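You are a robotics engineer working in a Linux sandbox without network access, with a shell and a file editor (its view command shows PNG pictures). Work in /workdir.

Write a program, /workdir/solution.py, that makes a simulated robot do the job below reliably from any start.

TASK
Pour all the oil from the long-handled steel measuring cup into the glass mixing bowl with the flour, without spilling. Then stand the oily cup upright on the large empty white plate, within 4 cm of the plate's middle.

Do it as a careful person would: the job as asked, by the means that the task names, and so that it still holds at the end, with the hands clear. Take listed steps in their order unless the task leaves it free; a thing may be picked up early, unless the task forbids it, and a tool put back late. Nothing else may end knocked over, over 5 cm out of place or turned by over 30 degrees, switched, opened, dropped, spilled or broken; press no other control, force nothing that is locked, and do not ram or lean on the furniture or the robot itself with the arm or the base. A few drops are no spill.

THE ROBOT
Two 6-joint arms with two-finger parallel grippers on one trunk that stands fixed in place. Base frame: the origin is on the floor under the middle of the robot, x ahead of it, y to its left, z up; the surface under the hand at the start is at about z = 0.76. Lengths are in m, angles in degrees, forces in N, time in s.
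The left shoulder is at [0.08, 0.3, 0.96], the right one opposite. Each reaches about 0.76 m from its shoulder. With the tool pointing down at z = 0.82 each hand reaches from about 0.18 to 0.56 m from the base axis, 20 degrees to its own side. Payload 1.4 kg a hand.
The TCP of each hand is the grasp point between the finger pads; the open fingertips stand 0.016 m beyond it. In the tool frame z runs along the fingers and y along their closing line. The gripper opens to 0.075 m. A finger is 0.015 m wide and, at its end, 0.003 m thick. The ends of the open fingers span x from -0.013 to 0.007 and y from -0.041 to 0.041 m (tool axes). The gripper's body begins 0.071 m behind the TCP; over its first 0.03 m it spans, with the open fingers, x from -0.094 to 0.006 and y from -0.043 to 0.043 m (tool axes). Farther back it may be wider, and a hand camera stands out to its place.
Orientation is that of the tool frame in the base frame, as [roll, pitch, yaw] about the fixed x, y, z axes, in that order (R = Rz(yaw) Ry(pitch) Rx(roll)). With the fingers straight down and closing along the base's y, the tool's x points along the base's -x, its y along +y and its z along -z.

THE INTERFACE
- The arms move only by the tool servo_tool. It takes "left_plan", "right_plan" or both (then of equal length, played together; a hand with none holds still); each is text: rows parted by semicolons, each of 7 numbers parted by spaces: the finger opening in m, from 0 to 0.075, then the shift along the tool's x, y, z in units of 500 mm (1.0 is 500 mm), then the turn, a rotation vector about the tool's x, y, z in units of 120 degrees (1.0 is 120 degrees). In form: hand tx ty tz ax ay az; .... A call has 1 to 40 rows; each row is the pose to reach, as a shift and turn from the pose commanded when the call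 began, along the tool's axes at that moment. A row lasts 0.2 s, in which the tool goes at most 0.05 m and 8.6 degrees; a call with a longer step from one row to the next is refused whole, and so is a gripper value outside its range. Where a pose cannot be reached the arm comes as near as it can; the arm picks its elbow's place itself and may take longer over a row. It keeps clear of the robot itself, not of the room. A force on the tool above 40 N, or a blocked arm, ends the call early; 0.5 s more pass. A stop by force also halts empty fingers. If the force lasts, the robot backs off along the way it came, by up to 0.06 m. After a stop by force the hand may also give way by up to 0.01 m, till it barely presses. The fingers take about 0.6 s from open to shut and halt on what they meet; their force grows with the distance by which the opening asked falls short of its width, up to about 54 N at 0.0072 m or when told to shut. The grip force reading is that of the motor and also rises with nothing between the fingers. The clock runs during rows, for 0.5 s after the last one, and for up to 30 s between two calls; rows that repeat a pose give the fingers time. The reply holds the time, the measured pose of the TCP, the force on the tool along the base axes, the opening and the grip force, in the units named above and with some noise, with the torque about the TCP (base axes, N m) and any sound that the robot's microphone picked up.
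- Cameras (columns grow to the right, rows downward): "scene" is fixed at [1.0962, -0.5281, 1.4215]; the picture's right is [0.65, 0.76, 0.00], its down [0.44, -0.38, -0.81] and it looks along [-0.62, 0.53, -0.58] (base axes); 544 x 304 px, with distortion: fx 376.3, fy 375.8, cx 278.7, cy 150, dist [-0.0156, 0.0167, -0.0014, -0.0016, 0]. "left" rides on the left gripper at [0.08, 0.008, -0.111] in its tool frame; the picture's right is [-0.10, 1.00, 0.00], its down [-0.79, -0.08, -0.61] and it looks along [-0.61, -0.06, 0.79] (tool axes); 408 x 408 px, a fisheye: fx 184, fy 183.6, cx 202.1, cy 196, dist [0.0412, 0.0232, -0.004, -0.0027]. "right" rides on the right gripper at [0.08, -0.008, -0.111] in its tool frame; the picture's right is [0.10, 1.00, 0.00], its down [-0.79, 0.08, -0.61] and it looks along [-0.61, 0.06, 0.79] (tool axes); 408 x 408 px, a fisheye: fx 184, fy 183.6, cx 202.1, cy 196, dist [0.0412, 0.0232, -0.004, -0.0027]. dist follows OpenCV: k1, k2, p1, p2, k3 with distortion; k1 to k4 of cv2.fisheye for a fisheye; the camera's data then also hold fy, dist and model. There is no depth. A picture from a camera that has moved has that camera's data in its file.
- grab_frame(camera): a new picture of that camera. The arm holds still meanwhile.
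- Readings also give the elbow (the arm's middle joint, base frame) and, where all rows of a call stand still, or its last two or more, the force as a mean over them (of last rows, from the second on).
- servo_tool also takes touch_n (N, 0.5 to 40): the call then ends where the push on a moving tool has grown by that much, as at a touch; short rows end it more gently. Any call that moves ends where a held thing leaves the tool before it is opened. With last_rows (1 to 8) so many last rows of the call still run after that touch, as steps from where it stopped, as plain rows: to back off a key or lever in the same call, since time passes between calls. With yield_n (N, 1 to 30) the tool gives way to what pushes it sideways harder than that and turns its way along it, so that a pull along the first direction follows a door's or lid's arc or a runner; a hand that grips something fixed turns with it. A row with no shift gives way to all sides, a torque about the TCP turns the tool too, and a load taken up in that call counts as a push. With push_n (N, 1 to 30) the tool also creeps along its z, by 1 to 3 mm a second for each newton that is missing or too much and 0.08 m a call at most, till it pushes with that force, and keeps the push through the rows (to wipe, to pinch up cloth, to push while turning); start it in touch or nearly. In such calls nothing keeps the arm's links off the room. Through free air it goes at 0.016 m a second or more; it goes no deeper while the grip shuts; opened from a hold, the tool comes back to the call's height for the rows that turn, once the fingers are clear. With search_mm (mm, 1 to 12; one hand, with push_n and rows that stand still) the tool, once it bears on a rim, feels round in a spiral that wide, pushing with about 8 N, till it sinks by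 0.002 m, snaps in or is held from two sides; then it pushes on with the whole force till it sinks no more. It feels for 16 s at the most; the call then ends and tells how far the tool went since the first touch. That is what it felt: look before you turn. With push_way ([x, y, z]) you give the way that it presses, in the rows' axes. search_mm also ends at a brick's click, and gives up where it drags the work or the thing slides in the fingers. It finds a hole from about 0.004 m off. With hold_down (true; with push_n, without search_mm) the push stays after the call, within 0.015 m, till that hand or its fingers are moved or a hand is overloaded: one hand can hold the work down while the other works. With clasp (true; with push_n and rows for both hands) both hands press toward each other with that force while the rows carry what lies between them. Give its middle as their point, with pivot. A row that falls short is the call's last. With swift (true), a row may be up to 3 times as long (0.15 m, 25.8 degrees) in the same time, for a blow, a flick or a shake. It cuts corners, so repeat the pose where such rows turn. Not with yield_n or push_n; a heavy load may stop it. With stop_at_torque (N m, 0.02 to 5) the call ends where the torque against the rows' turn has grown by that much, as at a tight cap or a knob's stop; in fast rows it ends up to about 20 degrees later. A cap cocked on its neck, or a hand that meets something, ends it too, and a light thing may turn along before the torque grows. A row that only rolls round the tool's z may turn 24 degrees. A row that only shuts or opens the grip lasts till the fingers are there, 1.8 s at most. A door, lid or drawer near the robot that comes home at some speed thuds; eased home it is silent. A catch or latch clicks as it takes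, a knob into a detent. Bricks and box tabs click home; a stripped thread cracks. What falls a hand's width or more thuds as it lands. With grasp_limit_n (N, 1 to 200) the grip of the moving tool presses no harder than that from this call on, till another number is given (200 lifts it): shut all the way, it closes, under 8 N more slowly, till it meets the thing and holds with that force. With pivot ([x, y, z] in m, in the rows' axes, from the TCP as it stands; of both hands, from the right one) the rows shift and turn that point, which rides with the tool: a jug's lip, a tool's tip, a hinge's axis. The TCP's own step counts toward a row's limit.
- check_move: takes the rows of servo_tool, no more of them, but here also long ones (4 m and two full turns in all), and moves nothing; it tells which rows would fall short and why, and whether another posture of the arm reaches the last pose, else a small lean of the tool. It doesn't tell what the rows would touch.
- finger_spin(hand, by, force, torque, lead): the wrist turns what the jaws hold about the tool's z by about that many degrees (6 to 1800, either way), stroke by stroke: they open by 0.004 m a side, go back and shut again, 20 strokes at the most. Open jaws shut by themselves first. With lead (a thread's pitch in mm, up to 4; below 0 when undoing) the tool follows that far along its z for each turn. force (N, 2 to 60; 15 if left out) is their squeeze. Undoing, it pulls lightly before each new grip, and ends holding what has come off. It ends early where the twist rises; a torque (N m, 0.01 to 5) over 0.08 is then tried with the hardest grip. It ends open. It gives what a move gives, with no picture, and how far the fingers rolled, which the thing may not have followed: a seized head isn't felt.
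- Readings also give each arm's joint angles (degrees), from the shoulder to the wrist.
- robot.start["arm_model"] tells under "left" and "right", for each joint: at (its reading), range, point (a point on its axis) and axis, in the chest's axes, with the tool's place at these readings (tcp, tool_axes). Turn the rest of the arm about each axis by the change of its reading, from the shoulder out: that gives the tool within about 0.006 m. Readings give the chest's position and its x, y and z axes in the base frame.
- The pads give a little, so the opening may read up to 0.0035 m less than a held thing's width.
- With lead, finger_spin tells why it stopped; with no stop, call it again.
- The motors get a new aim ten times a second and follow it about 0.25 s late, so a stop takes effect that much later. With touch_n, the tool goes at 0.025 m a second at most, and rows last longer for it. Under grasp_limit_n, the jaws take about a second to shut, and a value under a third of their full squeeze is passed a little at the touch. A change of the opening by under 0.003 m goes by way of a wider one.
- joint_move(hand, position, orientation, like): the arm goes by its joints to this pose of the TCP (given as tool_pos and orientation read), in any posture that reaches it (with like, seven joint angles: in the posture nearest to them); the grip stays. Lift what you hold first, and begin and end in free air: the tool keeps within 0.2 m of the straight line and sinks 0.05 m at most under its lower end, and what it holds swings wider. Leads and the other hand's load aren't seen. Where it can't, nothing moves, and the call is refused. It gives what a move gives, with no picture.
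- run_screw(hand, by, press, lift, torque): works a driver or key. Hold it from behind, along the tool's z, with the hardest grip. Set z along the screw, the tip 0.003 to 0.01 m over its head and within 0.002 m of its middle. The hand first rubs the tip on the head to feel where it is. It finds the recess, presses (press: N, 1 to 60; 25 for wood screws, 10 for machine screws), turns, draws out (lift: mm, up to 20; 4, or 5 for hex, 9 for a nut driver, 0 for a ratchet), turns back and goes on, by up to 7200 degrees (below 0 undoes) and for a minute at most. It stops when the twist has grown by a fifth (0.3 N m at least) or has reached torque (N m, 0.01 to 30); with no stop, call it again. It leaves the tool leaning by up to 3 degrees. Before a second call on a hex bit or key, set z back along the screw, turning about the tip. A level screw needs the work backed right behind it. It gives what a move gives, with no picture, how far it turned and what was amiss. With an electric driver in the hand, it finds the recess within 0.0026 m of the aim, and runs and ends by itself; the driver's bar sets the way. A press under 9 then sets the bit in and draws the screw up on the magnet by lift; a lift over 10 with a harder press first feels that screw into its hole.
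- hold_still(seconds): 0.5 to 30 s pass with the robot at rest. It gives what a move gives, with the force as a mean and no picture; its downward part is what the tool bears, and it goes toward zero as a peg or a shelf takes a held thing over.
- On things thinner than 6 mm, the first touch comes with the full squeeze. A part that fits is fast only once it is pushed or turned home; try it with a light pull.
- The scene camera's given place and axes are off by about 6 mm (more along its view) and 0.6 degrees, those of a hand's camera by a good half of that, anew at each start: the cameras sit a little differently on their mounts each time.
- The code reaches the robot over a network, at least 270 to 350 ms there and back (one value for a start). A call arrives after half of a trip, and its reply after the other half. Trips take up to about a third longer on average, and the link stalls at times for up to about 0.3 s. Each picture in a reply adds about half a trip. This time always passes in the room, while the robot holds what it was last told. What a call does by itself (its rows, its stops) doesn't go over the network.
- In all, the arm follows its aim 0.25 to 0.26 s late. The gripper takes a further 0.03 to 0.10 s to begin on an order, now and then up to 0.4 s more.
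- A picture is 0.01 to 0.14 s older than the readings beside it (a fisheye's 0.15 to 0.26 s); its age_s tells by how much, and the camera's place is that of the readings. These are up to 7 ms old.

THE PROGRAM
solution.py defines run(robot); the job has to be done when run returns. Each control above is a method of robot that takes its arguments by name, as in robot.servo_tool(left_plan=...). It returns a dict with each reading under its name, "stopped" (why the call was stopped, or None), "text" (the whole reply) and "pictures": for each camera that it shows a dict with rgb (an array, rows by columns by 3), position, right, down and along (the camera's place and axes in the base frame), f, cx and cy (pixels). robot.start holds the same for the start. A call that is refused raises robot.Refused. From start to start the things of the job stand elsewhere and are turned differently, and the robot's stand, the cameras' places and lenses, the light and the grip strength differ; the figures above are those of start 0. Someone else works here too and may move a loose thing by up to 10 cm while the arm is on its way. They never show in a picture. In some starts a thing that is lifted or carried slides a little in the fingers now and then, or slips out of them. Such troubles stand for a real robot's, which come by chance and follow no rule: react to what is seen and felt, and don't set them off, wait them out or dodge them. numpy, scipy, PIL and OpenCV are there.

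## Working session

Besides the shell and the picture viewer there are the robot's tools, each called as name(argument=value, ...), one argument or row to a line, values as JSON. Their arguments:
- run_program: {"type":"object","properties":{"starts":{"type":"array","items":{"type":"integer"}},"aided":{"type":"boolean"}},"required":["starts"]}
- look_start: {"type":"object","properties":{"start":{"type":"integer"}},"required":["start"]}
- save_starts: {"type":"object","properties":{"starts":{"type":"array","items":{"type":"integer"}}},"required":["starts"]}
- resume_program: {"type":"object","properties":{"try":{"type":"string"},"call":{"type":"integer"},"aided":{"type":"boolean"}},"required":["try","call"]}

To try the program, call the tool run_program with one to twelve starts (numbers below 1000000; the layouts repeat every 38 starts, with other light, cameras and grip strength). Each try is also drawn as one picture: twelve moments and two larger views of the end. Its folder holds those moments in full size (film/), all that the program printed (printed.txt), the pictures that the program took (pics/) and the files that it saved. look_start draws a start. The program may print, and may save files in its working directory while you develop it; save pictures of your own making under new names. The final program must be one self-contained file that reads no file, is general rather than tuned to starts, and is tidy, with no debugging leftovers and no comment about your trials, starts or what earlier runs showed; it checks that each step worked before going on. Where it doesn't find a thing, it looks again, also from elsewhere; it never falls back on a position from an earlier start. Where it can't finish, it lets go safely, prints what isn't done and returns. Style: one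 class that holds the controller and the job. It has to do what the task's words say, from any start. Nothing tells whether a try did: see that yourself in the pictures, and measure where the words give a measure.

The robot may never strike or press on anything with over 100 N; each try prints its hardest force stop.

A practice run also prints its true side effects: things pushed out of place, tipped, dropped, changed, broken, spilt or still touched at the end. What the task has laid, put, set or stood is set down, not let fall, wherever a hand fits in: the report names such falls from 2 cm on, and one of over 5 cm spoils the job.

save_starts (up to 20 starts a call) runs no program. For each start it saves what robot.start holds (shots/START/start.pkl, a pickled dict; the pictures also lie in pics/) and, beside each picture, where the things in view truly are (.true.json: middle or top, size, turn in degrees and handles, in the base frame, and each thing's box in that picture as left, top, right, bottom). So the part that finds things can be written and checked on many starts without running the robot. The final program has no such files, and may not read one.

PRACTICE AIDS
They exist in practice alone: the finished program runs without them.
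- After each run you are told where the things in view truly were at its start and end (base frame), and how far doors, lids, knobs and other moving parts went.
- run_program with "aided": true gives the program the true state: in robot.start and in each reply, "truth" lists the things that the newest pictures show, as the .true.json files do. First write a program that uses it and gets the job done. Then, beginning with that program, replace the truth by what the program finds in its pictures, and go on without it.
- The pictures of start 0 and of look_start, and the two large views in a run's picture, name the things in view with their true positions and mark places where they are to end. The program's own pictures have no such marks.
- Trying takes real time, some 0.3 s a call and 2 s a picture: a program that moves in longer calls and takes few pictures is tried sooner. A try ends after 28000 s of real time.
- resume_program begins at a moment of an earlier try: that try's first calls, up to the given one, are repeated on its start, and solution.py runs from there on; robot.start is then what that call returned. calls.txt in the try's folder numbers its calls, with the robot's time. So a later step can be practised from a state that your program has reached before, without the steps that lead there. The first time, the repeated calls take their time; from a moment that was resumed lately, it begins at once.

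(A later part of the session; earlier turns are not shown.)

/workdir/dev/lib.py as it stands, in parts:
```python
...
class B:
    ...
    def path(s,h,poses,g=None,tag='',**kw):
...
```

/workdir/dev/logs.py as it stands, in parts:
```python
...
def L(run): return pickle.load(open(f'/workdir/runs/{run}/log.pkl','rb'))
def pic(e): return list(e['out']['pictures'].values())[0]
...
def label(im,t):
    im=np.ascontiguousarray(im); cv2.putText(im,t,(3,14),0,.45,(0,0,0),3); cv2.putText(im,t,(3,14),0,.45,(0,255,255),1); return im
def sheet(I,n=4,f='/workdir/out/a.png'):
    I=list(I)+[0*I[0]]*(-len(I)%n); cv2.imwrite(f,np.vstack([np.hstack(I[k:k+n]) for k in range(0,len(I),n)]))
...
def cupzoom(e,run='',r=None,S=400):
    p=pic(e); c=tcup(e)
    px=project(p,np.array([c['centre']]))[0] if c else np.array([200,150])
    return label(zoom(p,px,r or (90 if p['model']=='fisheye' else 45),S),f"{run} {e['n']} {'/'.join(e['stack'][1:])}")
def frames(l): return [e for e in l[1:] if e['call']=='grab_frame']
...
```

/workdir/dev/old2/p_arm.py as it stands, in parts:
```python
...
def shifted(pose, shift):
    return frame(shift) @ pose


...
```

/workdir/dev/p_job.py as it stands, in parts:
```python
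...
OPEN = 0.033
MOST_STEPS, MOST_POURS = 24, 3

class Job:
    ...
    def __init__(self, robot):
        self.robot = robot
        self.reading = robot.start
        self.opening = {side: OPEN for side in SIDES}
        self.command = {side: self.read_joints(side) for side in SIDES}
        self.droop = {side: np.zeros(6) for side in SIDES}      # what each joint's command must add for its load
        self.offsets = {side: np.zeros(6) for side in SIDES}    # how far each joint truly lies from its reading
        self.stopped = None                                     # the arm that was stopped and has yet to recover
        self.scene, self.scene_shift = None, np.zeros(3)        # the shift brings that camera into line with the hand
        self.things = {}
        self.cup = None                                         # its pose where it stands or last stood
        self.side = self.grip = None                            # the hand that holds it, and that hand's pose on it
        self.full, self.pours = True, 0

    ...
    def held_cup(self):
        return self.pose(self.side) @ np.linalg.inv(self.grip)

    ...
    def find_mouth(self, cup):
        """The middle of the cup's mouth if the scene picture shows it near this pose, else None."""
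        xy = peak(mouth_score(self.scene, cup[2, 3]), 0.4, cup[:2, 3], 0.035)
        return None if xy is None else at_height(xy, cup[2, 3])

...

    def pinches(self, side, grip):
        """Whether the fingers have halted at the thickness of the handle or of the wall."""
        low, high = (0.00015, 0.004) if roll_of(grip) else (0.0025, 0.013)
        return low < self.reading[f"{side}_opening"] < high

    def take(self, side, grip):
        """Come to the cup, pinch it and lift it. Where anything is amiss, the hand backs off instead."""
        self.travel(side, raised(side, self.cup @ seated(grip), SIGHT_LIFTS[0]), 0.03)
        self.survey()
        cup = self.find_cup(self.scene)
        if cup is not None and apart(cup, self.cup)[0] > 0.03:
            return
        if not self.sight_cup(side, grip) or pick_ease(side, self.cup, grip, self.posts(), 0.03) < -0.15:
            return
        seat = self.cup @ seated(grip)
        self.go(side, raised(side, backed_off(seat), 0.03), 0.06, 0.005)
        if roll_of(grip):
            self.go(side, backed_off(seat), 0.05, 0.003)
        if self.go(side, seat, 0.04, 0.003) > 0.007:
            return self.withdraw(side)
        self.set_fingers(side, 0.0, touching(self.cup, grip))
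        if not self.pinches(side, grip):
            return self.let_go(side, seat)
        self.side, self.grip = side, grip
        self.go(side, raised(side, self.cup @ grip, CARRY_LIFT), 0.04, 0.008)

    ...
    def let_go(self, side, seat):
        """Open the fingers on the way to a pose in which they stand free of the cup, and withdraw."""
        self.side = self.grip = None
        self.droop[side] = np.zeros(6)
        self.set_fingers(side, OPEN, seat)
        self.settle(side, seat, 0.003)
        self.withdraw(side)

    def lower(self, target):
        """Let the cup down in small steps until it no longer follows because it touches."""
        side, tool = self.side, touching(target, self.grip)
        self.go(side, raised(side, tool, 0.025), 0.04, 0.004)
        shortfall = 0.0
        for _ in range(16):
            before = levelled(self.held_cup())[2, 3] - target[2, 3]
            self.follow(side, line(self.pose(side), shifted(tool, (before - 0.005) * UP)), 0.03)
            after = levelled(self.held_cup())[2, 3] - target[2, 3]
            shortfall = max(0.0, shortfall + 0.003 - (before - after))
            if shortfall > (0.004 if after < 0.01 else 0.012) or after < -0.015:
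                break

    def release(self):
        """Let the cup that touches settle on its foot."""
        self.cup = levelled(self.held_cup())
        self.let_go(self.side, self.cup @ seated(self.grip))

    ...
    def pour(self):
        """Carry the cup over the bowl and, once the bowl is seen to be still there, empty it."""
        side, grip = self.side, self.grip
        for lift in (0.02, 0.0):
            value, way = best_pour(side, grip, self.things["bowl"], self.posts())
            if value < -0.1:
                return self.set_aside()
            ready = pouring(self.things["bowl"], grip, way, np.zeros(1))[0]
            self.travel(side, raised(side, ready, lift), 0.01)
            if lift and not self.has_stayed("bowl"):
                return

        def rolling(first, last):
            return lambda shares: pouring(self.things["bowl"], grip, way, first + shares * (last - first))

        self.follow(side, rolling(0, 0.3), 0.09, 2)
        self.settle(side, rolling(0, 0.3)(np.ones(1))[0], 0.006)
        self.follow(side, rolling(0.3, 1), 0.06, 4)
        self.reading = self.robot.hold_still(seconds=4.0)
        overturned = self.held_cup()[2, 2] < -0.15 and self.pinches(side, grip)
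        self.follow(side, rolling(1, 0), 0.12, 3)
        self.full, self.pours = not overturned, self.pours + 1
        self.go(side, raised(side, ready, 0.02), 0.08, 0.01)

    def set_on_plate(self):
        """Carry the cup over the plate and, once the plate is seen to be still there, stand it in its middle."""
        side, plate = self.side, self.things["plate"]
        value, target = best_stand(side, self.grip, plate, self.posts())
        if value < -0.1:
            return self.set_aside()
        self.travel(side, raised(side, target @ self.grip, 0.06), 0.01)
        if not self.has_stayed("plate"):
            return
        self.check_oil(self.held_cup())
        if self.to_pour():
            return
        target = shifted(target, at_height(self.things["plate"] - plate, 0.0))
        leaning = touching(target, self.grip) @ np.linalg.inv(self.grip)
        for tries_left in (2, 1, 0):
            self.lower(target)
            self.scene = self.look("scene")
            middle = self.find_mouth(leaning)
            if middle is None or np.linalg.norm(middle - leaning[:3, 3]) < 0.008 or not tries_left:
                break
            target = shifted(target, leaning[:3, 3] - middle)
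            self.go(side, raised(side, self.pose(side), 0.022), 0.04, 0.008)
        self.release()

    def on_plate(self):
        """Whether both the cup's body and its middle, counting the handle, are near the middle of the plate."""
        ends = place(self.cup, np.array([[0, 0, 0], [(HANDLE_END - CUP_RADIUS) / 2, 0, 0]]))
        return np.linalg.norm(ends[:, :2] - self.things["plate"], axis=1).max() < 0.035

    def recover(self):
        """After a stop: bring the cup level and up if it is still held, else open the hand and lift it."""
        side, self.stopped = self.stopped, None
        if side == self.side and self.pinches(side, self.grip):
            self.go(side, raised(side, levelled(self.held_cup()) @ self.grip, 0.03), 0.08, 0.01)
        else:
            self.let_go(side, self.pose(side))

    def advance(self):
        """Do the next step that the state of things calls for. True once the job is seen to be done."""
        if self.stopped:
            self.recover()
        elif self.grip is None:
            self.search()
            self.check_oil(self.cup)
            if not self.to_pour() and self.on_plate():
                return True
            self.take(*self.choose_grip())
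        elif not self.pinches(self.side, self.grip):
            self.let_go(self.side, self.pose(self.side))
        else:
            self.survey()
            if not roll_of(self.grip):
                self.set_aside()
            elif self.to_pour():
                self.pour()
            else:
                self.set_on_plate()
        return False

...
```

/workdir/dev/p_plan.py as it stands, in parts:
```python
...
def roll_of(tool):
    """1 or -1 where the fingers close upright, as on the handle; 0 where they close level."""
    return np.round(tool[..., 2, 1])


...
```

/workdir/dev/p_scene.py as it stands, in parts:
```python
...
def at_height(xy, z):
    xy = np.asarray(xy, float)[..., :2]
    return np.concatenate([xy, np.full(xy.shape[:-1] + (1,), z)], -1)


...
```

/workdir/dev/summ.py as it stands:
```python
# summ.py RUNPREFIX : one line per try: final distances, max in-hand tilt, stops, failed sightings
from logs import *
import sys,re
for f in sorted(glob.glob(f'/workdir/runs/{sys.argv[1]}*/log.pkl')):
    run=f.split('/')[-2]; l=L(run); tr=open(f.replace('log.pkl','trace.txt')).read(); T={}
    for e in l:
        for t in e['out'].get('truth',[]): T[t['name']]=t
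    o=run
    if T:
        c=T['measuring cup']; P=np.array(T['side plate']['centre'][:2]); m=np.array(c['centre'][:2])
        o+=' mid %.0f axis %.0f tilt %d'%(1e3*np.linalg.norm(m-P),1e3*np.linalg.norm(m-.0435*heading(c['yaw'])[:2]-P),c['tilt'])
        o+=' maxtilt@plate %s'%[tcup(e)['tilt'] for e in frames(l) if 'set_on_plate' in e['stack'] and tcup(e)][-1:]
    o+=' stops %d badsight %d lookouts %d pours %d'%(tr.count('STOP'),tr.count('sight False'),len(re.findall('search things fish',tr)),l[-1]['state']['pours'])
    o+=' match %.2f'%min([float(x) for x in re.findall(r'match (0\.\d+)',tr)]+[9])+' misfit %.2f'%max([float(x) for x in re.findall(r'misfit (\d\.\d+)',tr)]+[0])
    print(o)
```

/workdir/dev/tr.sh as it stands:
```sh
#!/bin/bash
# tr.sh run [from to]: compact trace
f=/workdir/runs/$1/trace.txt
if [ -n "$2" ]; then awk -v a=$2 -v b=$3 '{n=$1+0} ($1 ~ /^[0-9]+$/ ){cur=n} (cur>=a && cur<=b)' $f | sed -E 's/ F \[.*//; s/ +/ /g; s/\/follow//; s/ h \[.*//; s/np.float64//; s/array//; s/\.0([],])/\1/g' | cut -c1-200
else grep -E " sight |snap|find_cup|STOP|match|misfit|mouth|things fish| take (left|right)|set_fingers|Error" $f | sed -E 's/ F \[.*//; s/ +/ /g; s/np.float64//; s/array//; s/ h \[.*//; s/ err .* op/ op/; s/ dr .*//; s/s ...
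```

```bash
cd /workdir; dev/tr.sh 016_start20 | cut -c1-200; dev/tr.sh 016_start20 44 66 | cut -c1-150; python3 - <<'E'
import sys; sys.path.insert(0,'dev')
from logs import *
I=[]
for run in ('016_start17',):
    for e in frames(L(run)):
        if 'snap' in e['stack'] or 'sight_cup' in e['stack']:
            p=pic(e)
            if p['model']=='fisheye': I.append(label(cv2.resize(np.ascontiguousarray(np.rot90(p['rgb'][...,::-1],1)),(320,320)),f"{e['n']} {'/'.join(e['stack'][1:])}"))
            else: I.append(cv2.resize(cupzoom(e,r=60),(320,320)))
sheet(I,5)
E
```

```text
 match h0.75@130/0.27; 7 t14 search find_cup (([682.4, 12.6, 812. ]), (130.5))
 7 t14 check_oil mouth (([0., 0., 0.]), 'oil 0.66')
 7 t14 take take left R0 az -50 tilt 90
 match h0.72@130/0.25; 9 t21 take find_cup (([682.4, 12.6, 812. ]), (130.5))
 match 0.68 moved 6; match h0.54@132/0.22; misfit 0.65; match 0.69 moved 6; match h0.63@132/0.24; misfit 0.56; match 0.66 moved 2; match h0.55@130/0.19; misfit 0.45; 15 t31 take sight True cup [679.7 
 19 t44 set_fingers l 12 pos [636.6 54.1 840.9] op 1.8/58
 24 t52  [644.7 38. 828.1] 132 tilt 0 TRUE [637. 39. 826.] yaw 131.0 tilt 1
 28 t62 pour  [ 631.1 -135.3 932.9] 121 tilt 0 TRUE [ 623. -132. 929.] yaw 120.0 tilt 1
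 32 t66 pour  [ 632.8 -136.8 906. ] 121 tilt 0 TRUE [ 625. -133. 902.] yaw 119.0 tilt 1
 45 t106  [ 632.5 -136.2 920.3] 121 tilt 1 TRUE [ 623. -134. 916.] yaw 119.0 tilt 1
 49 t115 set_on_plate  [669.9 289.5 855.2] 179 tilt 0 TRUE [662. 283. 853.] yaw 177.0 tilt 1
 50 t115 check_oil mouth (([ 0.2, -12.4, 0. ]), 'oil 0.00')
 60 t132 set_on_plate  [686.3 289.4 810.6] 179 tilt 14 TRUE [678. 284. 811.] yaw 177.0 tilt 15
 61 t132 set_on_plate mouth None
 62 t137 set_fingers l 12 pos [638.9 289.6 814.2] op 32.7/0
 match h0.76@177/0.26; 66 t148 search find_cup (([718.3, 279.9, 818. ]), (177.0))
 66 t148 check_oil mouth (([0., 0., 0.]), 'oil 0.00')
 45 t106 snap believed [ 632.5 -136.2 920.3] 121 tilt 1 TRUE [ 623. -134. 916.] yaw 119.0 tilt 1
 46 t106 survey {'plate': [699, 288], 'bowl': [645, -177], 'dish': [523, -30], 'bottle': [475, -186]} missing set() TRUE [ 623. -134. 916.] yaw 119.0 
 47 t115 set_on_plate/travel l 25 pos [630.3 290.1 880.1] err [2.5 0.6 3.1] [ 0.1 -0.2 0.1] op 1.7/58 low 881.2 dr [-0.5 -0.2 -1. ]
 49 t115 set_on_plate snap believed [669.9 289.5 855.2] 179 tilt 0 TRUE [662. 283. 853.] yaw 177.0 tilt 1
 50 t115 set_on_plate/has_stayed survey {'plate': [699, 288], 'bowl': [643, -178], 'dish': [521, -30], 'bottle': [475, -186]} missing set() TRUE [662.
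 50 t115 set_on_plate/check_oil mouth (([ 0.2, -12.4, 0. ]), 'oil 0.00')
 51 t122 set_on_plate/lower/go l 18 pos [649.9 289.5 868.6] err [-1.4 0.8 -2.2] [0.3 0.1 0.2] op 1.7/58 low 840.7 dr [-0.6 -0.5 -0.7]
 52 t123 set_on_plate/lower l 3 pos [653.2 287. 866.5] err [ 0.4 -1.7 3.1] [-0.3 -0.3 -0.2] op 1.7/58 low 839.3 dr [-0.4 -0.5 -0.7]
 53 t125 set_on_plate/lower l 3 pos [653.5 290.6 863. ] err [0.7 1.9 1. ] [0.1 0. 0.1] op 1.7/57 low 835.2 dr [-0.3 -0.3 -1. ]
 54 t126 set_on_plate/lower l 3 pos [652.9 288.6 858.4] err [ 0.1 -0.1 0.4] [-0.1 0.1 0.1] op 1.7/58 low 830.4 dr [-0.2 -0.3 -1.1]
 55 t128 set_on_plate/lower l 3 pos [652.9 288. 852.3] err [ 0.1 -0.7 -0.9] [ 0.1 0.1 -0.1] op 1.7/57 low 824.3 dr [-0.3 -0.3 -1.2]
 56 t129 set_on_plate/lower l 3 pos [652.7 289.8 846.4] err [-0.1 1.1 -0.7] [-0.3 0.1 0.1] op 1.7/58 low 818.4 dr [-0.4 -0.2 -1.2]
 57 t131 set_on_plate/lower l 3 pos [653.7 287.7 845.1] err [ 0.9 -1. 3.9] [ 0. -0.6 -0. ] op 1.7/58 low 818.4 dr [-0.2 -0.2 -1. ]
 58 t132 set_on_plate/lower l 3 pos [654.2 289.8 844.6] err [1.4 1.1 3.4] [ 0.2 -0.7 0.1] op 1.7/58 low 818.0 dr [-0.1 -0.1 -0.6]
 60 t132 set_on_plate snap believed [686.3 289.4 810.6] 179 tilt 14 TRUE [678. 284. 811.] yaw 177.0 tilt 15
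 61 t132 set_on_plate mouth None
 62 t137 set_on_plate/release/let_go/set_fingers l 12 pos [638.9 289.6 814.2] err [ 0.1 -0.6 -0.8] [-0.3 0. -0. ] op 32.7/0 dr [-0.1 0.1 0.1]
 63 t140 set_on_plate/release/let_go/withdraw/go l 13 pos [565.9 290.9 830.9] err [-0.6 -0.1 -2.7] [-0.1 0.6 0.2] op 32.7/0 dr [-0.2 0.1 -0.3]
 64 t143 set_on_plate/release/let_go/withdraw/go l 10 pos [546. 291.5 923.1] err [0.4 0.2 2.3] [ 0.3 -0.5 -0.1] op 32.7/0 dr [-0.1 0.1 -0. ]
 65 t148 search/park/travel l 21 pos [ 330. 420.4 1076.4] err [-0. 0.4 -3.6] [-0.3 0.7 0.1] op 32.7/0 dr [-0.4 -0.1 -0. ]
 66 t148 search survey {'plate': [699, 288], 'bowl': [644, -178], 'dish': [521, -30], 'bottle': [475, -186]} missing set() TRUE [669. 284. 792.] yaw 1
 match h0.76@177/0.26
 66 t148 search find_cup (([718.3, 279.9, 818. ]), (177.0))
 66 t148 check_oil mouth (([0., 0., 0.]), 'oil 0.00')
```

View /workdir/out/a.png

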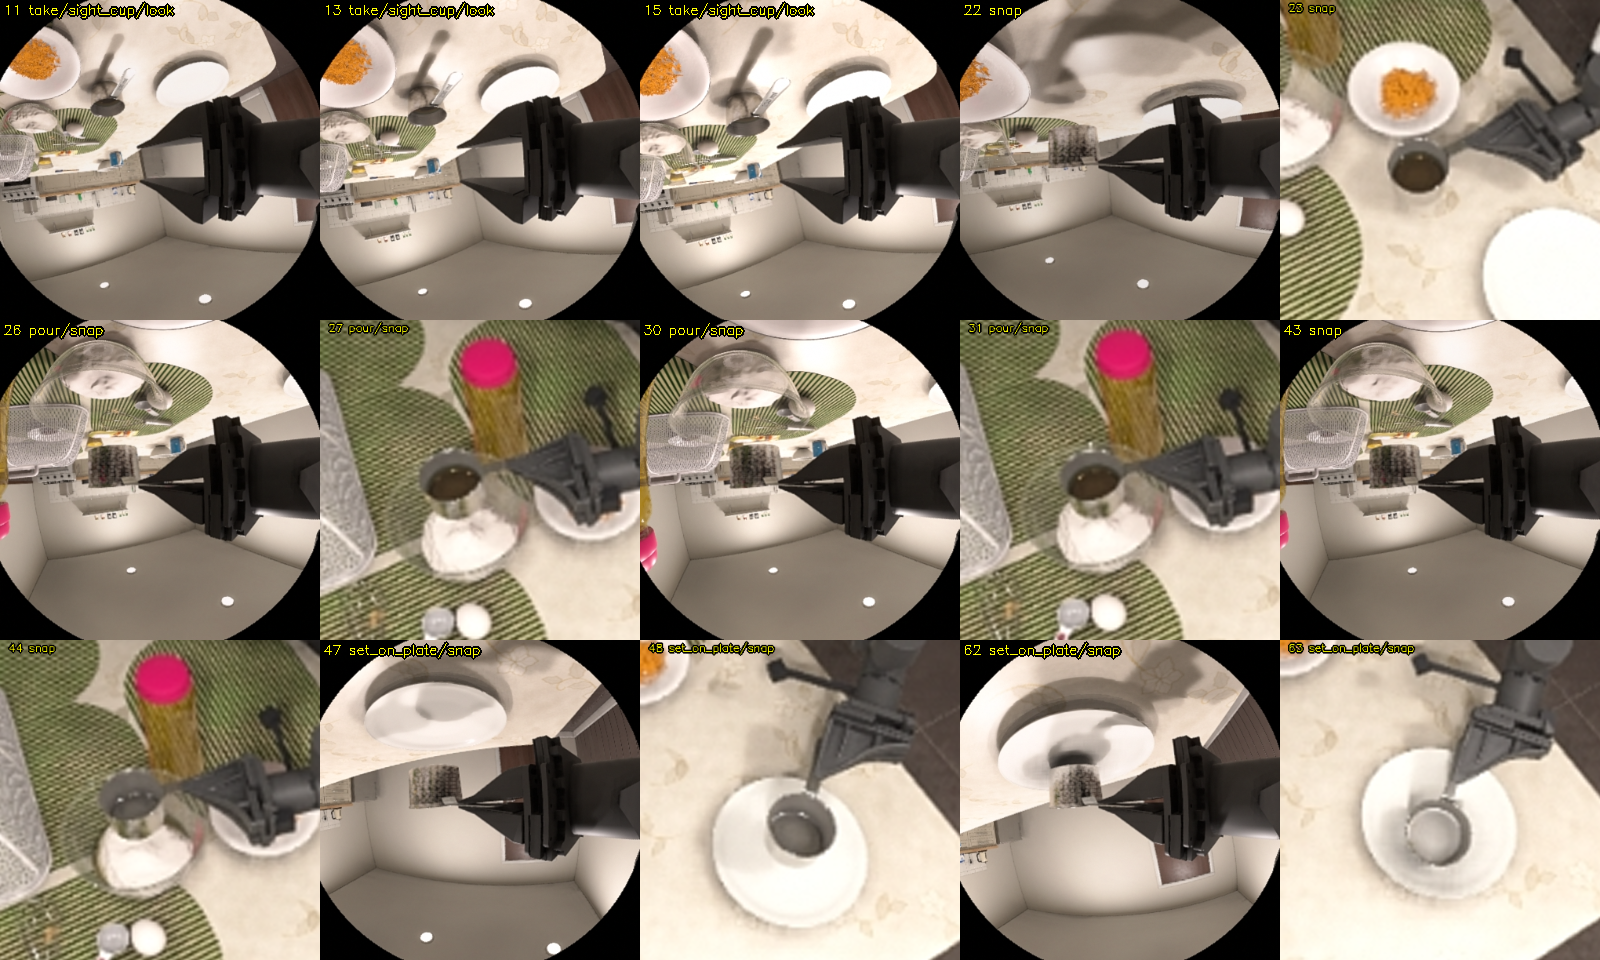

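```bash
cd /workdir; cat > dev/ed.py <<'E'
P='/workdir/dev/p_plan.py'; J='/workdir/dev/p_job.py'; D='/workdir/dev/p_dev.py'; A='/workdir/dev/p_arm.py'; S='/workdir/dev/p_scene.py'; F='/workdir/dev/p_fit.py'; H='/workdir/dev/p_head.py'
def sub(f,a,b):
    s=open(f).read(); assert s.count(a)==1,(f,a,s.count(a)); open(f,'w').write(s.replace(a,b))
def between(f,a,b,new):
    s=open(f).read(); i=s.index(a); j=s.index(b,i); open(f,'w').write(s[:i]+new+s[j:])
E
cd dev; python3 - <<'E'
from ed import *
between(J,'        target = shifted(target, at_height(self.things["plate"] - plate, 0.0))','    def on_plate(self)','''        middle = self.find_mouth(self.held_cup())
        astray = np.zeros(3) if middle is None else middle - self.held_cup()[:3, 3]
        self.lower(shifted(target, at_height(self.things["plate"] - plate, 0.0) - astray))
        self.release()

''')
sub(J,'(0.004 if after < 0.01 else 0.012)','(0.004 if after < 0.01 else 0.016)')
between(J,'    def pinches(self','    def take(self','''    def pinches(self, side):
        """Whether the shut fingers have something between them."""
        return self.reading[f"{side}_opening"] > 0.00015

''')
sub(J,'        if not self.pinches(side, grip):\n            return self.let_go(side, seat)\n        self.side, self.grip = side, grip','        if not self.pinches(side) or self.reading[f"{side}_opening"] > (0.005 if roll_of(grip) else 0.013):\n            return self.let_go(side, seat)\n        self.side, self.grip, self.misses = side, grip, 0')
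sub(J,'and self.pinches(side, grip)','and self.pinches(side)')
sub(J,'self.pinches(side, self.grip):','self.pinches(side):')
sub(J,'self.pinches(self.side, self.grip):','self.pinches(self.side):')
sub(J,'''the hand backs off instead."""
''','''the hand backs off instead."""
        self.misses += 1
        if self.misses > MOST_MISSES:
            raise RuntimeError("the cup could not be taken up")
''')
sub(J,'MOST_STEPS, MOST_POURS = 24, 3','MOST_STEPS, MOST_MISSES, MOST_POURS = 30, 6, 3')
sub(J,'self.full, self.pours = True, 0','self.full, self.pours, self.misses = True, 0, 0')
E
cd ..; dev/build.sh dev
```

```text
1202 ../solution.py
```

run_program(
  starts=[11,0,37,1],
  aided=true,
)

```text
start 11: the program ran to its end; ended at 163 s after 69 calls; force stops 0; side effects: none; picture: runs/017_start11/film.png
truly, at the start (base frame, m): measuring cup middle [0.669, 0.055, 0.786], turned 43.0 degrees; glass mixing bowl middle [0.596, -0.218, 0.805], turned 135.0 degrees; side plate middle [0.677, 0.333, 0.77], turned 165.0 degrees; oil bottle middle [0.431, -0.222, 0.868], turned 135.0 degrees; bottle cap middle [0.431, -0.222, 0.97], turned 135.0 degrees; striped place mat middle [0.556, -0.456, 0.761], turned 135.0 degrees; plate middle [0.476, -0.065, 0.776], turned 135.0 degrees; striped place mat middle [0.294, -0.17, 0.761], turned -137.0 degrees; egg middle [0.719, -0.16, 0.783], turned 139.0 degrees; food cover middle [0.599, -0.577, 0.84], turned 128.0 degrees; measuring spoon middle [0.778, -0.207, 0.771], turned -4.0 degrees; fried meat patty middle [0.681, -0.525, 0.773], turned -120.0 degrees; saucer middle [0.681, -0.524, 0.775], turned 135.0 degrees; striped place mat middle [0.826, -0.254, 0.761], turned 135.0 degrees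; whisk middle [0.826, -0.252, 0.779], turned -146.0 degrees; striped place mat middle [0.338, -0.643, 0.761], turned 135.0 degrees
truly, at the end (base frame, m): measuring cup middle [0.684, 0.359, 0.792], turned 93.0 degrees; glass mixing bowl middle [0.596, -0.217, 0.805], turned 135.0 degrees; side plate middle [0.677, 0.333, 0.77], turned 164.0 degrees; bottle cap middle [0.431, -0.222, 0.97], turned 135.0 degrees; oil bottle middle [0.431, -0.222, 0.868], turned 135.0 degrees; striped place mat middle [0.338, -0.643, 0.761], turned 135.0 degrees; striped place mat middle [0.556, -0.457, 0.761], turned 135.0 degrees; food cover middle [0.599, -0.577, 0.84], turned 128.0 degrees; striped place mat middle [0.294, -0.17, 0.761], turned -137.0 degrees
take left R90 az -48 tilt 90; The cup stands on the plate; its oil is in the bowl.

start 0: the program ran to its end; ended at 342 s after 150 calls; force stops 0; side effects: none; picture: runs/017_start0/film.png
truly, at the start (base frame, m): measuring cup middle [0.753, 0.035, 0.786], turned 16.0 degrees; glass mixing bowl middle [0.631, -0.253, 0.805], turned 135.0 degrees; side plate middle [0.634, 0.204, 0.77], turned -142.0 degrees; striped place mat middle [0.33, -0.205, 0.761], turned -137.0 degrees; oil bottle middle [0.466, -0.257, 0.868], turned 135.0 degrees; bottle cap middle [0.466, -0.257, 0.97], turned 135.0 degrees; plate middle [0.512, -0.1, 0.776], turned 135.0 degrees; striped place mat middle [0.591, -0.492, 0.761], turned 135.0 degrees; striped place mat middle [0.374, -0.678, 0.761], turned 135.0 degrees
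truly, at the end (base frame, m): measuring cup middle [0.629, 0.232, 0.792], turned 101.0 degrees; glass mixing bowl middle [0.631, -0.253, 0.805], turned 135.0 degrees; side plate middle [0.633, 0.205, 0.77], turned -144.0 degrees; bottle cap middle [0.466, -0.257, 0.97], turned 135.0 degrees; oil bottle middle [0.466, -0.257, 0.868], turned 135.0 degrees; striped place mat middle [0.33, -0.205, 0.761], turned -137.0 degrees; striped place mat middle [0.374, -0.678, 0.761], turned 135.0 degrees; striped place mat middle [0.591, -0.492, 0.761], turned 135.0 degrees; food cover middle [0.634, -0.613, 0.84], turned 128.0 degrees
take left rim az -42 tilt 56; take left R115 az -30 tilt 90; take left R65 az -46 tilt 90; The cup stands on the plate; its oil is in the bowl.

start 37: the program ran to its end; ended at 242 s after 105 calls; force stops 0; side effects: none; picture: runs/017_start37/film.png
truly, at the start (base frame, m): measuring cup middle [0.655, -0.045, 0.786], turned -145.0 degrees; glass mixing bowl middle [0.596, -0.289, 0.805], turned 135.0 degrees; side plate middle [0.647, 0.224, 0.77], turned -118.0 degrees; oil bottle middle [0.431, -0.293, 0.868], turned 135.0 degrees; bottle cap middle [0.431, -0.293, 0.97], turned 135.0 degrees; plate middle [0.476, -0.135, 0.776], turned 135.0 degrees; striped place mat middle [0.294, -0.24, 0.761], turned -137.0 degrees; egg middle [0.719, -0.23, 0.783], turned 139.0 degrees; striped place mat middle [0.556, -0.527, 0.761], turned 135.0 degrees; measuring spoon middle [0.778, -0.278, 0.771], turned -4.0 degrees; striped place mat middle [0.826, -0.325, 0.761], turned 135.0 degrees; fried meat patty middle [0.681, -0.596, 0.773], turned -120.0 degrees; saucer middle [0.681, -0.595, 0.775], turned 135.0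 degrees; food cover middle [0.599, -0.648, 0.84], turned 128.0 degrees; whisk middle [0.826, -0.323, 0.779], turned -146.0 degrees
truly, at the end (base frame, m): measuring cup middle [0.633, 0.234, 0.792], turned 160.0 degrees; glass mixing bowl middle [0.596, -0.288, 0.805], turned 135.0 degrees; side plate middle [0.647, 0.224, 0.77], turned -119.0 degrees; bottle cap middle [0.431, -0.293, 0.97], turned 135.0 degrees; oil bottle middle [0.431, -0.293, 0.868], turned 135.0 degrees; striped place mat middle [0.294, -0.24, 0.761], turned -137.0 degrees; striped place mat middle [0.556, -0.527, 0.761], turned 135.0 degrees; striped place mat middle [0.338, -0.713, 0.761], turned 135.0 degrees; food cover middle [0.599, -0.648, 0.84], turned 128.0 degrees; plate middle [0.476, -0.135, 0.776], turned 135.0 degrees
take left rim az 4 tilt 58; take left R0 az -23 tilt 90; The cup stands on the plate; its oil is in the bowl.

start 1: the program ran to its end; ended at 1318 s after 608 calls; force stops 0; side effects: none; picture: runs/017_start1/film.png
truly, at the start (base frame, m): measuring cup middle [0.469, -0.012, 0.786], turned 179.0 degrees; glass mixing bowl middle [0.733, 0.075, 0.805], turned -90.0 degrees; side plate middle [0.4, -0.208, 0.77], turned -106.0 degrees; whisk middle [0.594, 0.262, 0.779], turned -11.0 degrees; mug middle [0.32, 0.482, 0.804], turned -90.0 degrees; striped place mat middle [0.595, 0.263, 0.761], turned -90.0 degrees; measuring spoon middle [0.596, 0.197, 0.771], turned 131.0 degrees; egg middle [0.605, 0.121, 0.783], turned -86.0 degrees; baking powder packet middle [0.668, 0.428, 0.771], turned -89.0 degrees; plate middle [0.709, -0.117, 0.776], turned -90.0 degrees; tub lid middle [0.737, 0.488, 0.816], turned -90.0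 degrees; margarine tub middle [0.737, 0.488, 0.788], turned -90.0 degrees; cereal bowl middle [0.32, 0.7, 0.794], turned -90.0 degrees
truly, at the end (base frame, m): measuring cup middle [0.402, -0.19, 0.792], turned 102.0 degrees; glass mixing bowl middle [0.732, 0.075, 0.805], turned -90.0 degrees; side plate middle [0.4, -0.208, 0.77], turned -106.0 degrees; whisk middle [0.594, 0.262, 0.779], turned -11.0 degrees; striped place mat middle [0.595, 0.263, 0.761], turned -90.0 degrees
take left L0 az -2 tilt 90; take left R0 az -59 tilt 90; take left R0 az -59 tilt 90; take left R0 az -60 tilt 90; take left R0 az -62 tilt 90; take left R0 az -62 tilt 90; take left R20 az -40 tilt 90; take right R40 az -35 tilt 90; take left R0 az -63 tilt 90; take left R0 az -57 tilt 90; take left R20 az -36 tilt 90; take left R20 az -64 tilt 90; take left R20 az -67 tilt 90; take left R20 az -69 tilt 90; take left R20 az -63 tilt 90; take left R20 az -60 tilt 90; The cup stands on the plate; its oil is in the bowl.
```

```bash
cd /workdir; python3 dev/summ.py 017; grep -E " take (left|right)|survey|things fish" runs/017_start1/trace.txt | sed -E 's/ TRUE.*//; s/\.0([],])/\1/g' | cut -c1-190 | head -40; echo; grep -E " take (left|right)|survey|things fish| sight " runs/017_start0/trace.txt | sed -E 's/ h \[.*//; s/\.0([],])/\1/g' | cut -c1-220 | head -40
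```

```text
017_start0 mid 27 axis 16 tilt 0 maxtilt@plate [13] stops 0 badsight 0 lookouts 0 pours 1 match 0.63 misfit 0.54
017_start1 mid 18 axis 27 tilt 0 maxtilt@plate [14] stops 0 badsight 1 lookouts 2 pours 1 match 0.51 misfit 0.93
017_start11 mid 27 axis 20 tilt 0 maxtilt@plate [13] stops 0 badsight 0 lookouts 0 pours 1 match 0.74 misfit 0.43
017_start37 mid 17 axis 27 tilt 0 maxtilt@plate [14] stops 0 badsight 0 lookouts 0 pours 1 match 0.73 misfit 0.37
  7 t14 search survey {'plate': [415, -222], 'bowl': [744, 68], 'dish': [725, -126], 'bottle': [872, -48]} missing set()
  7 t14 take take left L0 az -2 tilt 90
  9 t23 take survey {'plate': [418, -225], 'bowl': [743, 68], 'dish': [725, -126], 'bottle': [872, -48]} missing set()
 23 t52  survey {'plate': [403, -217], 'bowl': [730, 75], 'dish': [712, -120], 'bottle': [859, -42]} missing set()
 27 t62 pour/has_stayed survey {'plate': [402, -216], 'bowl': [730, 75], 'dish': [712, -120], 'bottle': [859, -42]} missing {'bowl'}
 28 t62 pour/has_stayed things fish {'bowl': [729, 49], 'dish': [712, -111], 'bottle': [847, -40]}
 31 t62  survey {'plate': [402, -216], 'bowl': [729, 49], 'dish': [712, -120], 'bottle': [859, -42]} missing {'bowl'}
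 35 t69 pour/has_stayed survey {'plate': [402, -216], 'bowl': [729, 49], 'dish': [712, -121], 'bottle': [859, -42]} missing {'bowl'}
 36 t69 pour/has_stayed things fish {'bowl': [723, 52], 'dish': [713, -115], 'bottle': [843, -37]}
 53 t114  survey {'plate': [402, -216], 'bowl': [723, 52], 'dish': [712, -121], 'bottle': [859, -42]} missing {'bowl'}
 57 t122 set_on_plate/has_stayed survey {'plate': [402, -216], 'bowl': [727, 72], 'dish': [712, -120], 'bottle': [859, -42]} missing {'plate'}
 58 t122 set_on_plate/has_stayed things fish {}
 80 t169 search survey {'plate': [402, -216], 'bowl': [727, 72], 'dish': [712, -120], 'bottle': [859, -42]} missing set()
 80 t169 take take left R0 az -59 tilt 90
 82 t177 take survey {'plate': [402, -218], 'bowl': [727, 72], 'dish': [712, -120], 'bottle': [859, -42]} missing set()
 90 t195 search survey {'plate': [402, -216], 'bowl': [727, 72], 'dish': [712, -120], 'bottle': [859, -42]} missing set()
 90 t195 take take left R0 az -59 tilt 90
 92 t203 take survey {'plate': [402, -219], 'bowl': [727, 72], 'dish': [712, -120], 'bottle': [859, -42]} missing set()
106 t233  survey {'plate': [398, -211], 'bowl': [724, 77], 'dish': [709, -115], 'bottle': [856, -37]} missing set()
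110 t238 set_on_plate/has_stayed survey {'plate': [398, -211], 'bowl': [724, 77], 'dish': [709, -115], 'bottle': [856, -37]} missing {'plate'}
111 t238 set_on_plate/has_stayed things fish {}
133 t283 search survey {'plate': [398, -211], 'bowl': [724, 77], 'dish': [709, -115], 'bottle': [856, -37]} missing set()
133 t283 take take left R0 az -60 tilt 90
135 t291 take survey {'plate': [397, -212], 'bowl': [724, 77], 'dish': [709, -115], 'bottle': [856, -37]} missing set()
149 t319  survey {'plate': [396, -213], 'bowl': [722, 75], 'dish': [707, -117], 'bottle': [854, -39]} missing set()
153 t325 set_on_plate/has_stayed survey {'plate': [396, -213], 'bowl': [722, 76], 'dish': [707, -117], 'bottle': [854, -39]} missing {'plate'}
154 t325 set_on_plate/has_stayed things fish {}
175 t368 search survey {'plate': [397, -213], 'bowl': [722, 75], 'dish': [707, -117], 'bottle': [854, -39]} missing set()
175 t368 take take left R0 az -62 tilt 90
177 t377 take survey {'plate': [394, -215], 'bowl': [722, 75], 'dish': [707, -117], 'bottle': [853, -39]} missing set()
193 t417 search survey {'plate': [394, -213], 'bowl': [720, 75], 'dish': [704, -118], 'bottle': [851, -39]} missing set()
193 t417 take take left R0 az -62 tilt 90
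195 t426 take survey {'plate': [393, -217], 'bowl': [720, 75], 'dish': [705, -118], 'bottle': [851, -39]} missing set()
214 t471 search survey {'plate': [394, -214], 'bowl': [719, 74], 'dish': [704, -118], 'bottle': [851, -40]} missing set()
214 t471 take take left R20 az -40 tilt 90
216 t481 take survey {'plate': [394, -214], 'bowl': [720, 75], 'dish': [704, -118], 'bottle': [851, -40]} missing {'plate'}
234 t526 search survey {'plate': [396, -215], 'bowl': [722, 73], 'dish': [706, -119], 'bottle': [853, -41]} missing set()
237 t534 search things fish {'plate': [426, -216], 'bowl': [768, 39], 'dish': [737, -147]}
240 t542 search things fish {'plate': [398, -189], 'bowl': [748, 94], 'dish': [712, -112], 'bottle': [903, -8]}
240 t542 take take right R40 az -35 tilt 90

  7 t14 search survey {'plate': [624, 225], 'bowl': [626, -227], 'dish': [507, -89], 'bottle': [453, -243]} missing set() TRUE [753.  35. 786.] yaw 16.0 tilt 0
  7 t14 take take left rim az -42 tilt 56
  9 t27 take survey {'plate': [625, 224], 'bowl': [628, -228], 'dish': [508, -89], 'bottle': [453, -243]} missing set() TRUE [753.  35. 786.] yaw 16.0 tilt 0
 15 t38 take sight True cup [710.7  29.5 812. ] 17.1 offsets [ 0.7  0.4  0.5 -0.2  1.6 -0.3] shift [ 3.4 -7.8  0. ] TRUE [753.  35. 786.] yaw 16.0 tilt 0
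 25 t60  survey {'plate': [628, 217], 'bowl': [629, -235], 'dish': [511, -98], 'bottle': [456, -251]} missing {'plate'} TRUE [747.  28. 828.] yaw 12.0 tilt 2
 44 t98 search survey {'plate': [628, 217], 'bowl': [629, -234], 'dish': [511, -96], 'bottle': [456, -251]} missing set() TRUE [689.  12. 786.] yaw 34.0 tilt 0
 44 t98 take take left R115 az -30 tilt 90
 46 t110 take survey {'plate': [628, 217], 'bowl': [629, -235], 'dish': [511, -96], 'bottle': [456, -251]} missing set() TRUE [689.  12. 786.] yaw 34.0 tilt 0
 52 t120 take sight True cup [654.3   0.2 812. ] 33.8 offsets [ 0.4  0.7  0.9 -0.1  1.8  1.2] shift [ 6.4 -2.5  0. ] TRUE [689.  12. 786.] yaw 34.0 tilt 0
 64 t145  survey {'plate': [631, 222], 'bowl': [632, -229], 'dish': [514, -91], 'bottle': [459, -245]} missing {'plate'} TRUE [681.  12. 835.] yaw 36.0 tilt 1
 85 t190 search survey {'plate': [630, 223], 'bowl': [632, -229], 'dish': [514, -91], 'bottle': [459, -245]} missing set() TRUE [701. -29. 786.] yaw 67.0 tilt 0
 85 t190 take take left R65 az -46 tilt 90
 87 t199 take survey {'plate': [630, 223], 'bowl': [632, -229], 'dish': [514, -91], 'bottle': [459, -245]} missing set() TRUE [701. -29. 786.] yaw 67.0 tilt 0
 93 t210 take sight True cup [688.7 -60.8 812. ] 68.4 offsets [ 0.6  0.5  0.9 -0.3  1.6 -0.7] shift [ 9.4 -6.8  0. ] TRUE [701. -29. 786.] yaw 67.0 tilt 0
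106 t237  survey {'plate': [633, 219], 'bowl': [635, -234], 'dish': [517, -95], 'bottle': [463, -250]} missing {'plate'} TRUE [696. -26. 827.] yaw 64.0 tilt 3
110 t247 pour/has_stayed survey {'plate': [633, 219], 'bowl': [639, -234], 'dish': [517, -95], 'bottle': [463, -250]} missing {'dish'} TRUE [ 632. -178.  931.] yaw 78.0 tilt 3
128 t295  survey {'plate': [633, 219], 'bowl': [644, -239], 'dish': [517, -95], 'bottle': [464, -251]} missing {'dish'} TRUE [ 631. -181.  923.] yaw 77.0 tilt 3
132 t303 set_on_plate/has_stayed survey {'plate': [634, 217], 'bowl': [643, -239], 'dish': [517, -95], 'bottle': [463, -250]} missing set() TRUE [618. 227. 860.] yaw 105.0 tilt 3
150 t341 search survey {'plate': [634, 218], 'bowl': [642, -239], 'dish': [517, -95], 'bottle': [463, -250]} missing set() TRUE [629. 232. 792.] yaw 101.0 tilt 0
```

View /workdir/runs/017_start1/film.png

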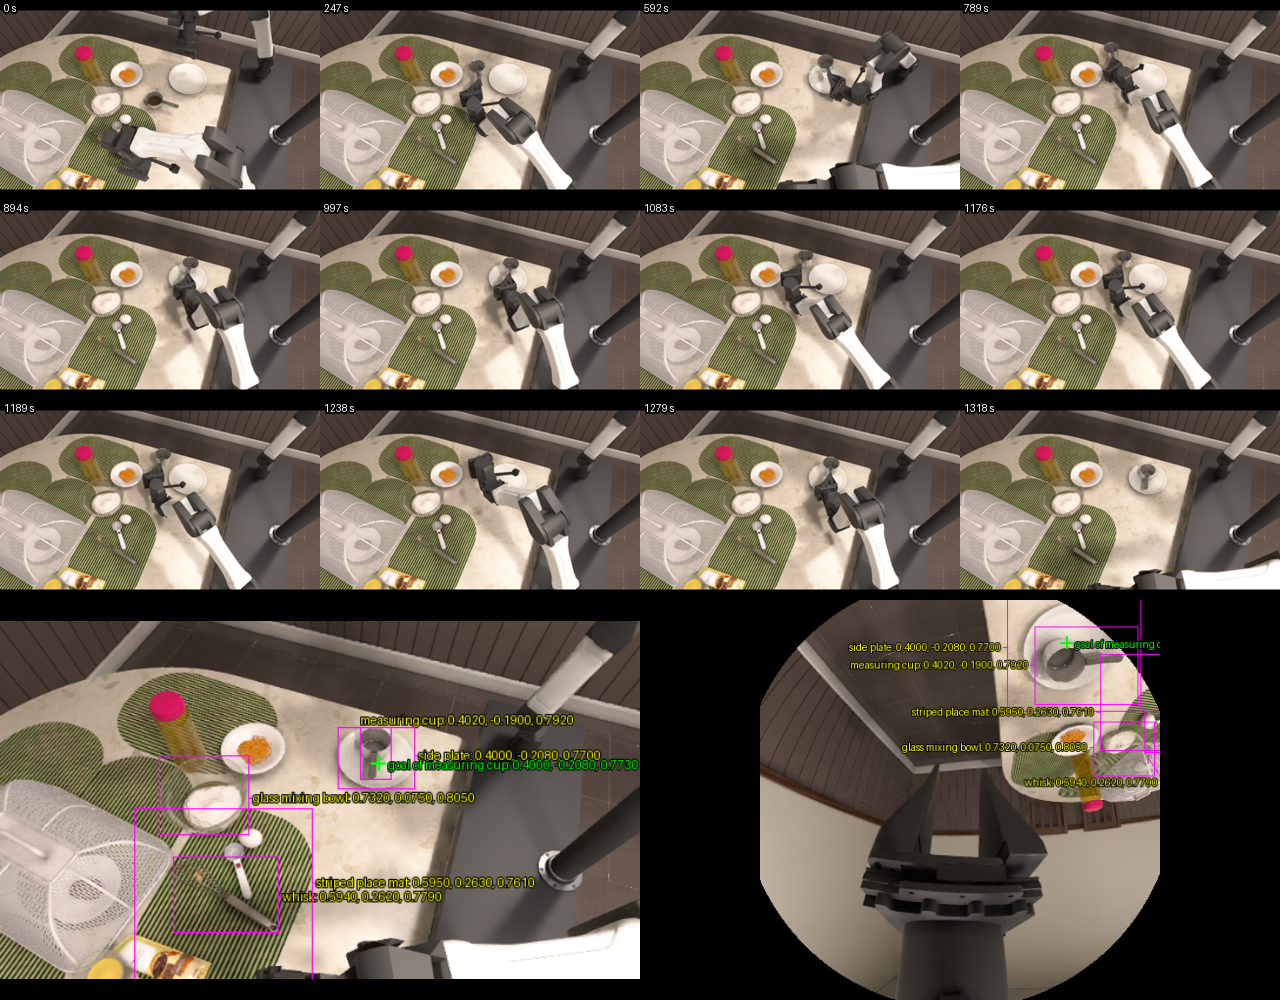

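```bash
cd /workdir; dev/tr.sh 017_start1 83 90 | cut -c1-170;  dev/tr.sh 017_start1 178 192 | cut -c1-170; dev/tr.sh 017_start1 196 212 | grep -v match | cut -c1-170; python3 - <<'E'
import sys; sys.path.insert(0,'dev')
from logs import *
I=[]
for e in frames(L('017_start1')):
    if 'has_stayed' in e['stack'] and e['n']<160:
        p=pic(e)
        if p['model']=='fisheye': I.append(label(np.ascontiguousarray(np.rot90(p['rgb'][...,::-1],-1))[:400,:400],f"{e['n']} {'/'.join(e['stack'][1:])}"))
        else: I.append(cv2.resize(cupzoom(e,r=90),(400,400)))
sheet(I[:8],4)
E
```

```text
 83 t180 take/sight_cup/go l 3 pos [462.1 -40.8 972.3] err [ 0.1 -4.5 3.4] [-0.5 -0.2 0.1] op 33.0/0 dr [ 1.1 -2.2 2.8]
 match 0.64 moved 11
 match h0.39@46/0.33
 misfit 0.68
 85 t184 take/sight_cup/go l 5 pos [479.8 -48.1 932.6] err [-0.1 -0.1 -1.3] [ 0.1 0.1 -0.2] op 33.0/0 dr [ 1. -2.2 2.7]
 match 0.63 moved 3
 match h0.41@51/0.29
 misfit 0.57
 87 t187 take/sight_cup/go l 5 pos [495.9 -62. 898.1] err [ 0.5 -2. -0.8] [0.1 0.1 0.3] op 33.0/0 dr [ 0.8 -2. 2.6]
 match 0.59 moved 8
 match h0.37@51/0.29
 misfit 0.72
 88 t187 take sight False cup [ 554.6 -148.4 812. ] 51.0 offsets [ 0.2 1.3 -0.5 -1. 0.1 -0.7] shift [-13. 6.1 0. ] TRUE [ 529. -106. 786.] yaw 122.0 tilt 0
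 89 t195 search/park/travel l 28 pos [ 315.5 421.7 1077.6] err [-14.5 1.7 -2.4] [-1.6 0.2 -0.2] op 33.0/0 dr [ 2.1 -3.2 1.9]
 90 t195 search survey {'plate': [402, -216], 'bowl': [727, 72], 'dish': [712, -120], 'bottle': [859, -42]} missing set() TRUE [ 529. -106. 786.] yaw 122.0 tilt 0
 match h0.53@122/0.20
 90 t195 search find_cup (([ 554.6, -148.4, 812. ]), (121.5))
 90 t195 check_oil mouth (([0., 0., 0.]), 'oil 0.00')
 90 t195 take take left R0 az -59 tilt 90
178 t379 take/sight_cup/go l 3 pos [472.2 -63.4 969.5] err [-0.4 -5.9 0.6] [-0.2 -0.1 -0.1] op 32.7/0 dr [ 1.3 -2.3 2.3]
 match 0.70 moved 6
 match h0.36@122/0.27
 misfit 0.59
180 t383 take/sight_cup/go l 5 pos [488.5 -74.6 933.6] err [-2.5 -0.6 -0.4] [-0.1 0.1 -0.2] op 32.7/0 dr [ 1.4 -2.6 2.6]
 match 0.68 moved 6
 match h0.31@120/0.28
 misfit 0.63
182 t387 take/sight_cup/go l 5 pos [504.5 -87. 899.5] err [0.4 0.4 0.5] [-0. -0.1 0.2] op 32.7/0 dr [ 1.4 -2.7 2.8]
 match 0.61 moved 7
 match h0.36@63/0.31
 misfit 0.70
183 t387 take sight True cup [ 558.4 -173.2 812. ] 119.0 offsets [ 0.2 3.2 0.5 -5.1 -1.6 -0.8] shift [-20.7 8.8 0. ] TRUE [ 543. -132. 786.] yaw 118.0 tilt 0
184 t391 take/go l 10 pos [485.1 -38.1 857. ] err [ 3.8 -2.6 -1.3] [-0.1 -0. 0.4] op 32.7/0 dr [ 0.9 -1.9 2.7]
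185 t393 take/go l 6 pos [484.4 -37.4 828.4] err [ 1.4 -0.5 0.1] [-0.1 0.2 -0.2] op 32.7/0 dr [ 0.8 -1.5 2.4]
186 t397 take/go l 15 pos [ 517.9 -100.8 810.7] err [-0.2 -0.5 1.7] [-0.3 -0.3 -0.2] op 32.7/0 dr [ 0.8 -1.5 2.6]
187 t400 take/set_fingers l 12 pos [ 524.2 -112.3 833.8] err [-1.8 2.3 -6. ] [0.5 0.8 0.1] op 0.0/42 dr [ 0.6 -1.8 2.4]
188 t403 take/let_go/set_fingers l 12 pos [ 516.5 -101.1 817. ] err [-1.6 -0.8 8. ] [-0.9 -1.4 0.2] op 33.2/0 dr [ 0.6 -0.9 1.6]
189 t404 take/let_go/settle l 3 pos [515.8 -99.9 809.2] err [-2.2 0.4 0.3] [-0.3 -0.1 -0.1] op 33.2/0 dr [ 0.7 -1.4 2.3]
190 t408 take/let_go/withdraw/go l 13 pos [481. -35.7 824.3] err [ 0.2 0.7 -3.9] [0.2 0.5 0.2] op 33.2/0 dr [ 0.4 -1.3 2.2]
191 t411 take/let_go/withdraw/go l 10 pos [464. -22.8 914.7] err [-1.1 0.3 0.4] [-0.3 -0.5 0.2] op 33.2/0 dr [ 0.4 -1.8 3.1]
192 t417 search/park/travel l 25 pos [ 312.2 421.8 1078.4] err [-17.8 1.8 -1.6] [-1.8 -0.2 -0.2] op 33.2/0 dr [ 2.2 -3.4 2.2]
196 t429 take/sight_cup/go l 3 pos [ 499.7 -118.3 966.6] err [-1.7 -6. -2.3] [0.1 0.4 0.2] op 33.2/0 dr [ 1.4 -2.6 2.3]
 misfit 0.36
198 t432 take/sight_cup/go l 5 pos [ 520. -131.6 935.7] err [-0.9 -0.8 1.8] [ 0. -0. -0.1] op 33.2/0 dr [ 1.6 -2.6 2.1]
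 misfit 0.45
200 t436 take/sight_cup/go l 6 pos [ 534.7 -144. 901.1] err [ 0.2 -0.4 2.2] [-0.4 -0.3 0.1] op 33.2/0 dr [ 1.7 -2.7 2.6]
 misfit 0.64
201 t436 take sight True cup [ 587.6 -229.4 812. ] 118.6 offsets [ 0.2 2.8 0.9 -5.3 -1.9 -0.9] shift [-21. 8.5 0. ] TRUE [ 572. -187. 786.] yaw 119.0 tilt 0
202 t440 take/go l 11 pos [513.1 -94.1 856.8] err [ 1.7 -2.9 -1.6] [-0.3 -0.3 -0. ] op 33.2/0 dr [ 1.1 -2.1 2.9]
203 t442 take/go l 6 pos [514.1 -92.3 827.1] err [ 1. 0.3 -1.2] [-0.1 0.2 -0.2] op 33.2/0 dr [ 0.8 -1.8 2.8]
204 t446 take/go l 15 pos [ 548.9 -156.9 813.9] err [ 1.1 -0.6 5. ] [-0.2 -0.2 0.2] op 33.2/0 dr [ 1.2 -1.8 2.7]
205 t447 take/go/settle l 3 pos [ 547.6 -156.6 811.6] err [-0.1 -0.3 2.7] [-0.1 -0. -0.1] op 33.2/0 dr [ 1.4 -1.9 2.6]
206 t450 take/set_fingers l 12 pos [ 552.9 -167.9 827.5] err [ -2.7 2.7 -12.3] [0.6 1.1 0.2] op 0.0/42 dr [ 0.9 -2.4 2.8]
207 t454 take/let_go/set_fingers l 12 pos [ 546.2 -156.5 815.9] err [-1.6 -0.2 6.9] [-0.8 -1.1 0.2] op 32.8/0 dr [ 0.7 -1.1 1.4]
208 t455 take/let_go/settle l 3 pos [ 546.6 -155.6 812.6] err [-1.1 0.7 3.6] [-0.3 -0.5 0.2] op 32.8/0 dr [ 1.2 -2. 2.1]
209 t457 take/let_go/settle l 3 pos [ 549. -157. 812.5] err [ 1.2 -0.7 3.6] [-0. -0.3 -0.1] op 32.8/0 dr [ 1.4 -1.7 1.9]
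210 t458 take/let_go/settle l 3 pos [ 548.1 -156.6 809.8] err [ 0.4 -0.3 0.9] [-0.5 0. 0.2] op 32.8/0 dr [ 1.3 -1.7 2.3]
211 t461 take/let_go/withdraw/go l 13 pos [512.8 -93.4 820.5] err [-0.5 -0.4 -8.2] [ 0.3 0.9 -0.1] op 32.8/0 dr [ 0.5 -1.3 2. ]
212 t464 take/let_go/withdraw/go l 10 pos [496.5 -78.2 909.5] err [-0.9 1.9 -1. ] [-0.2 -0.1 0.3] op 32.8/0 dr [ 0.6 -1.8 2.7]
```

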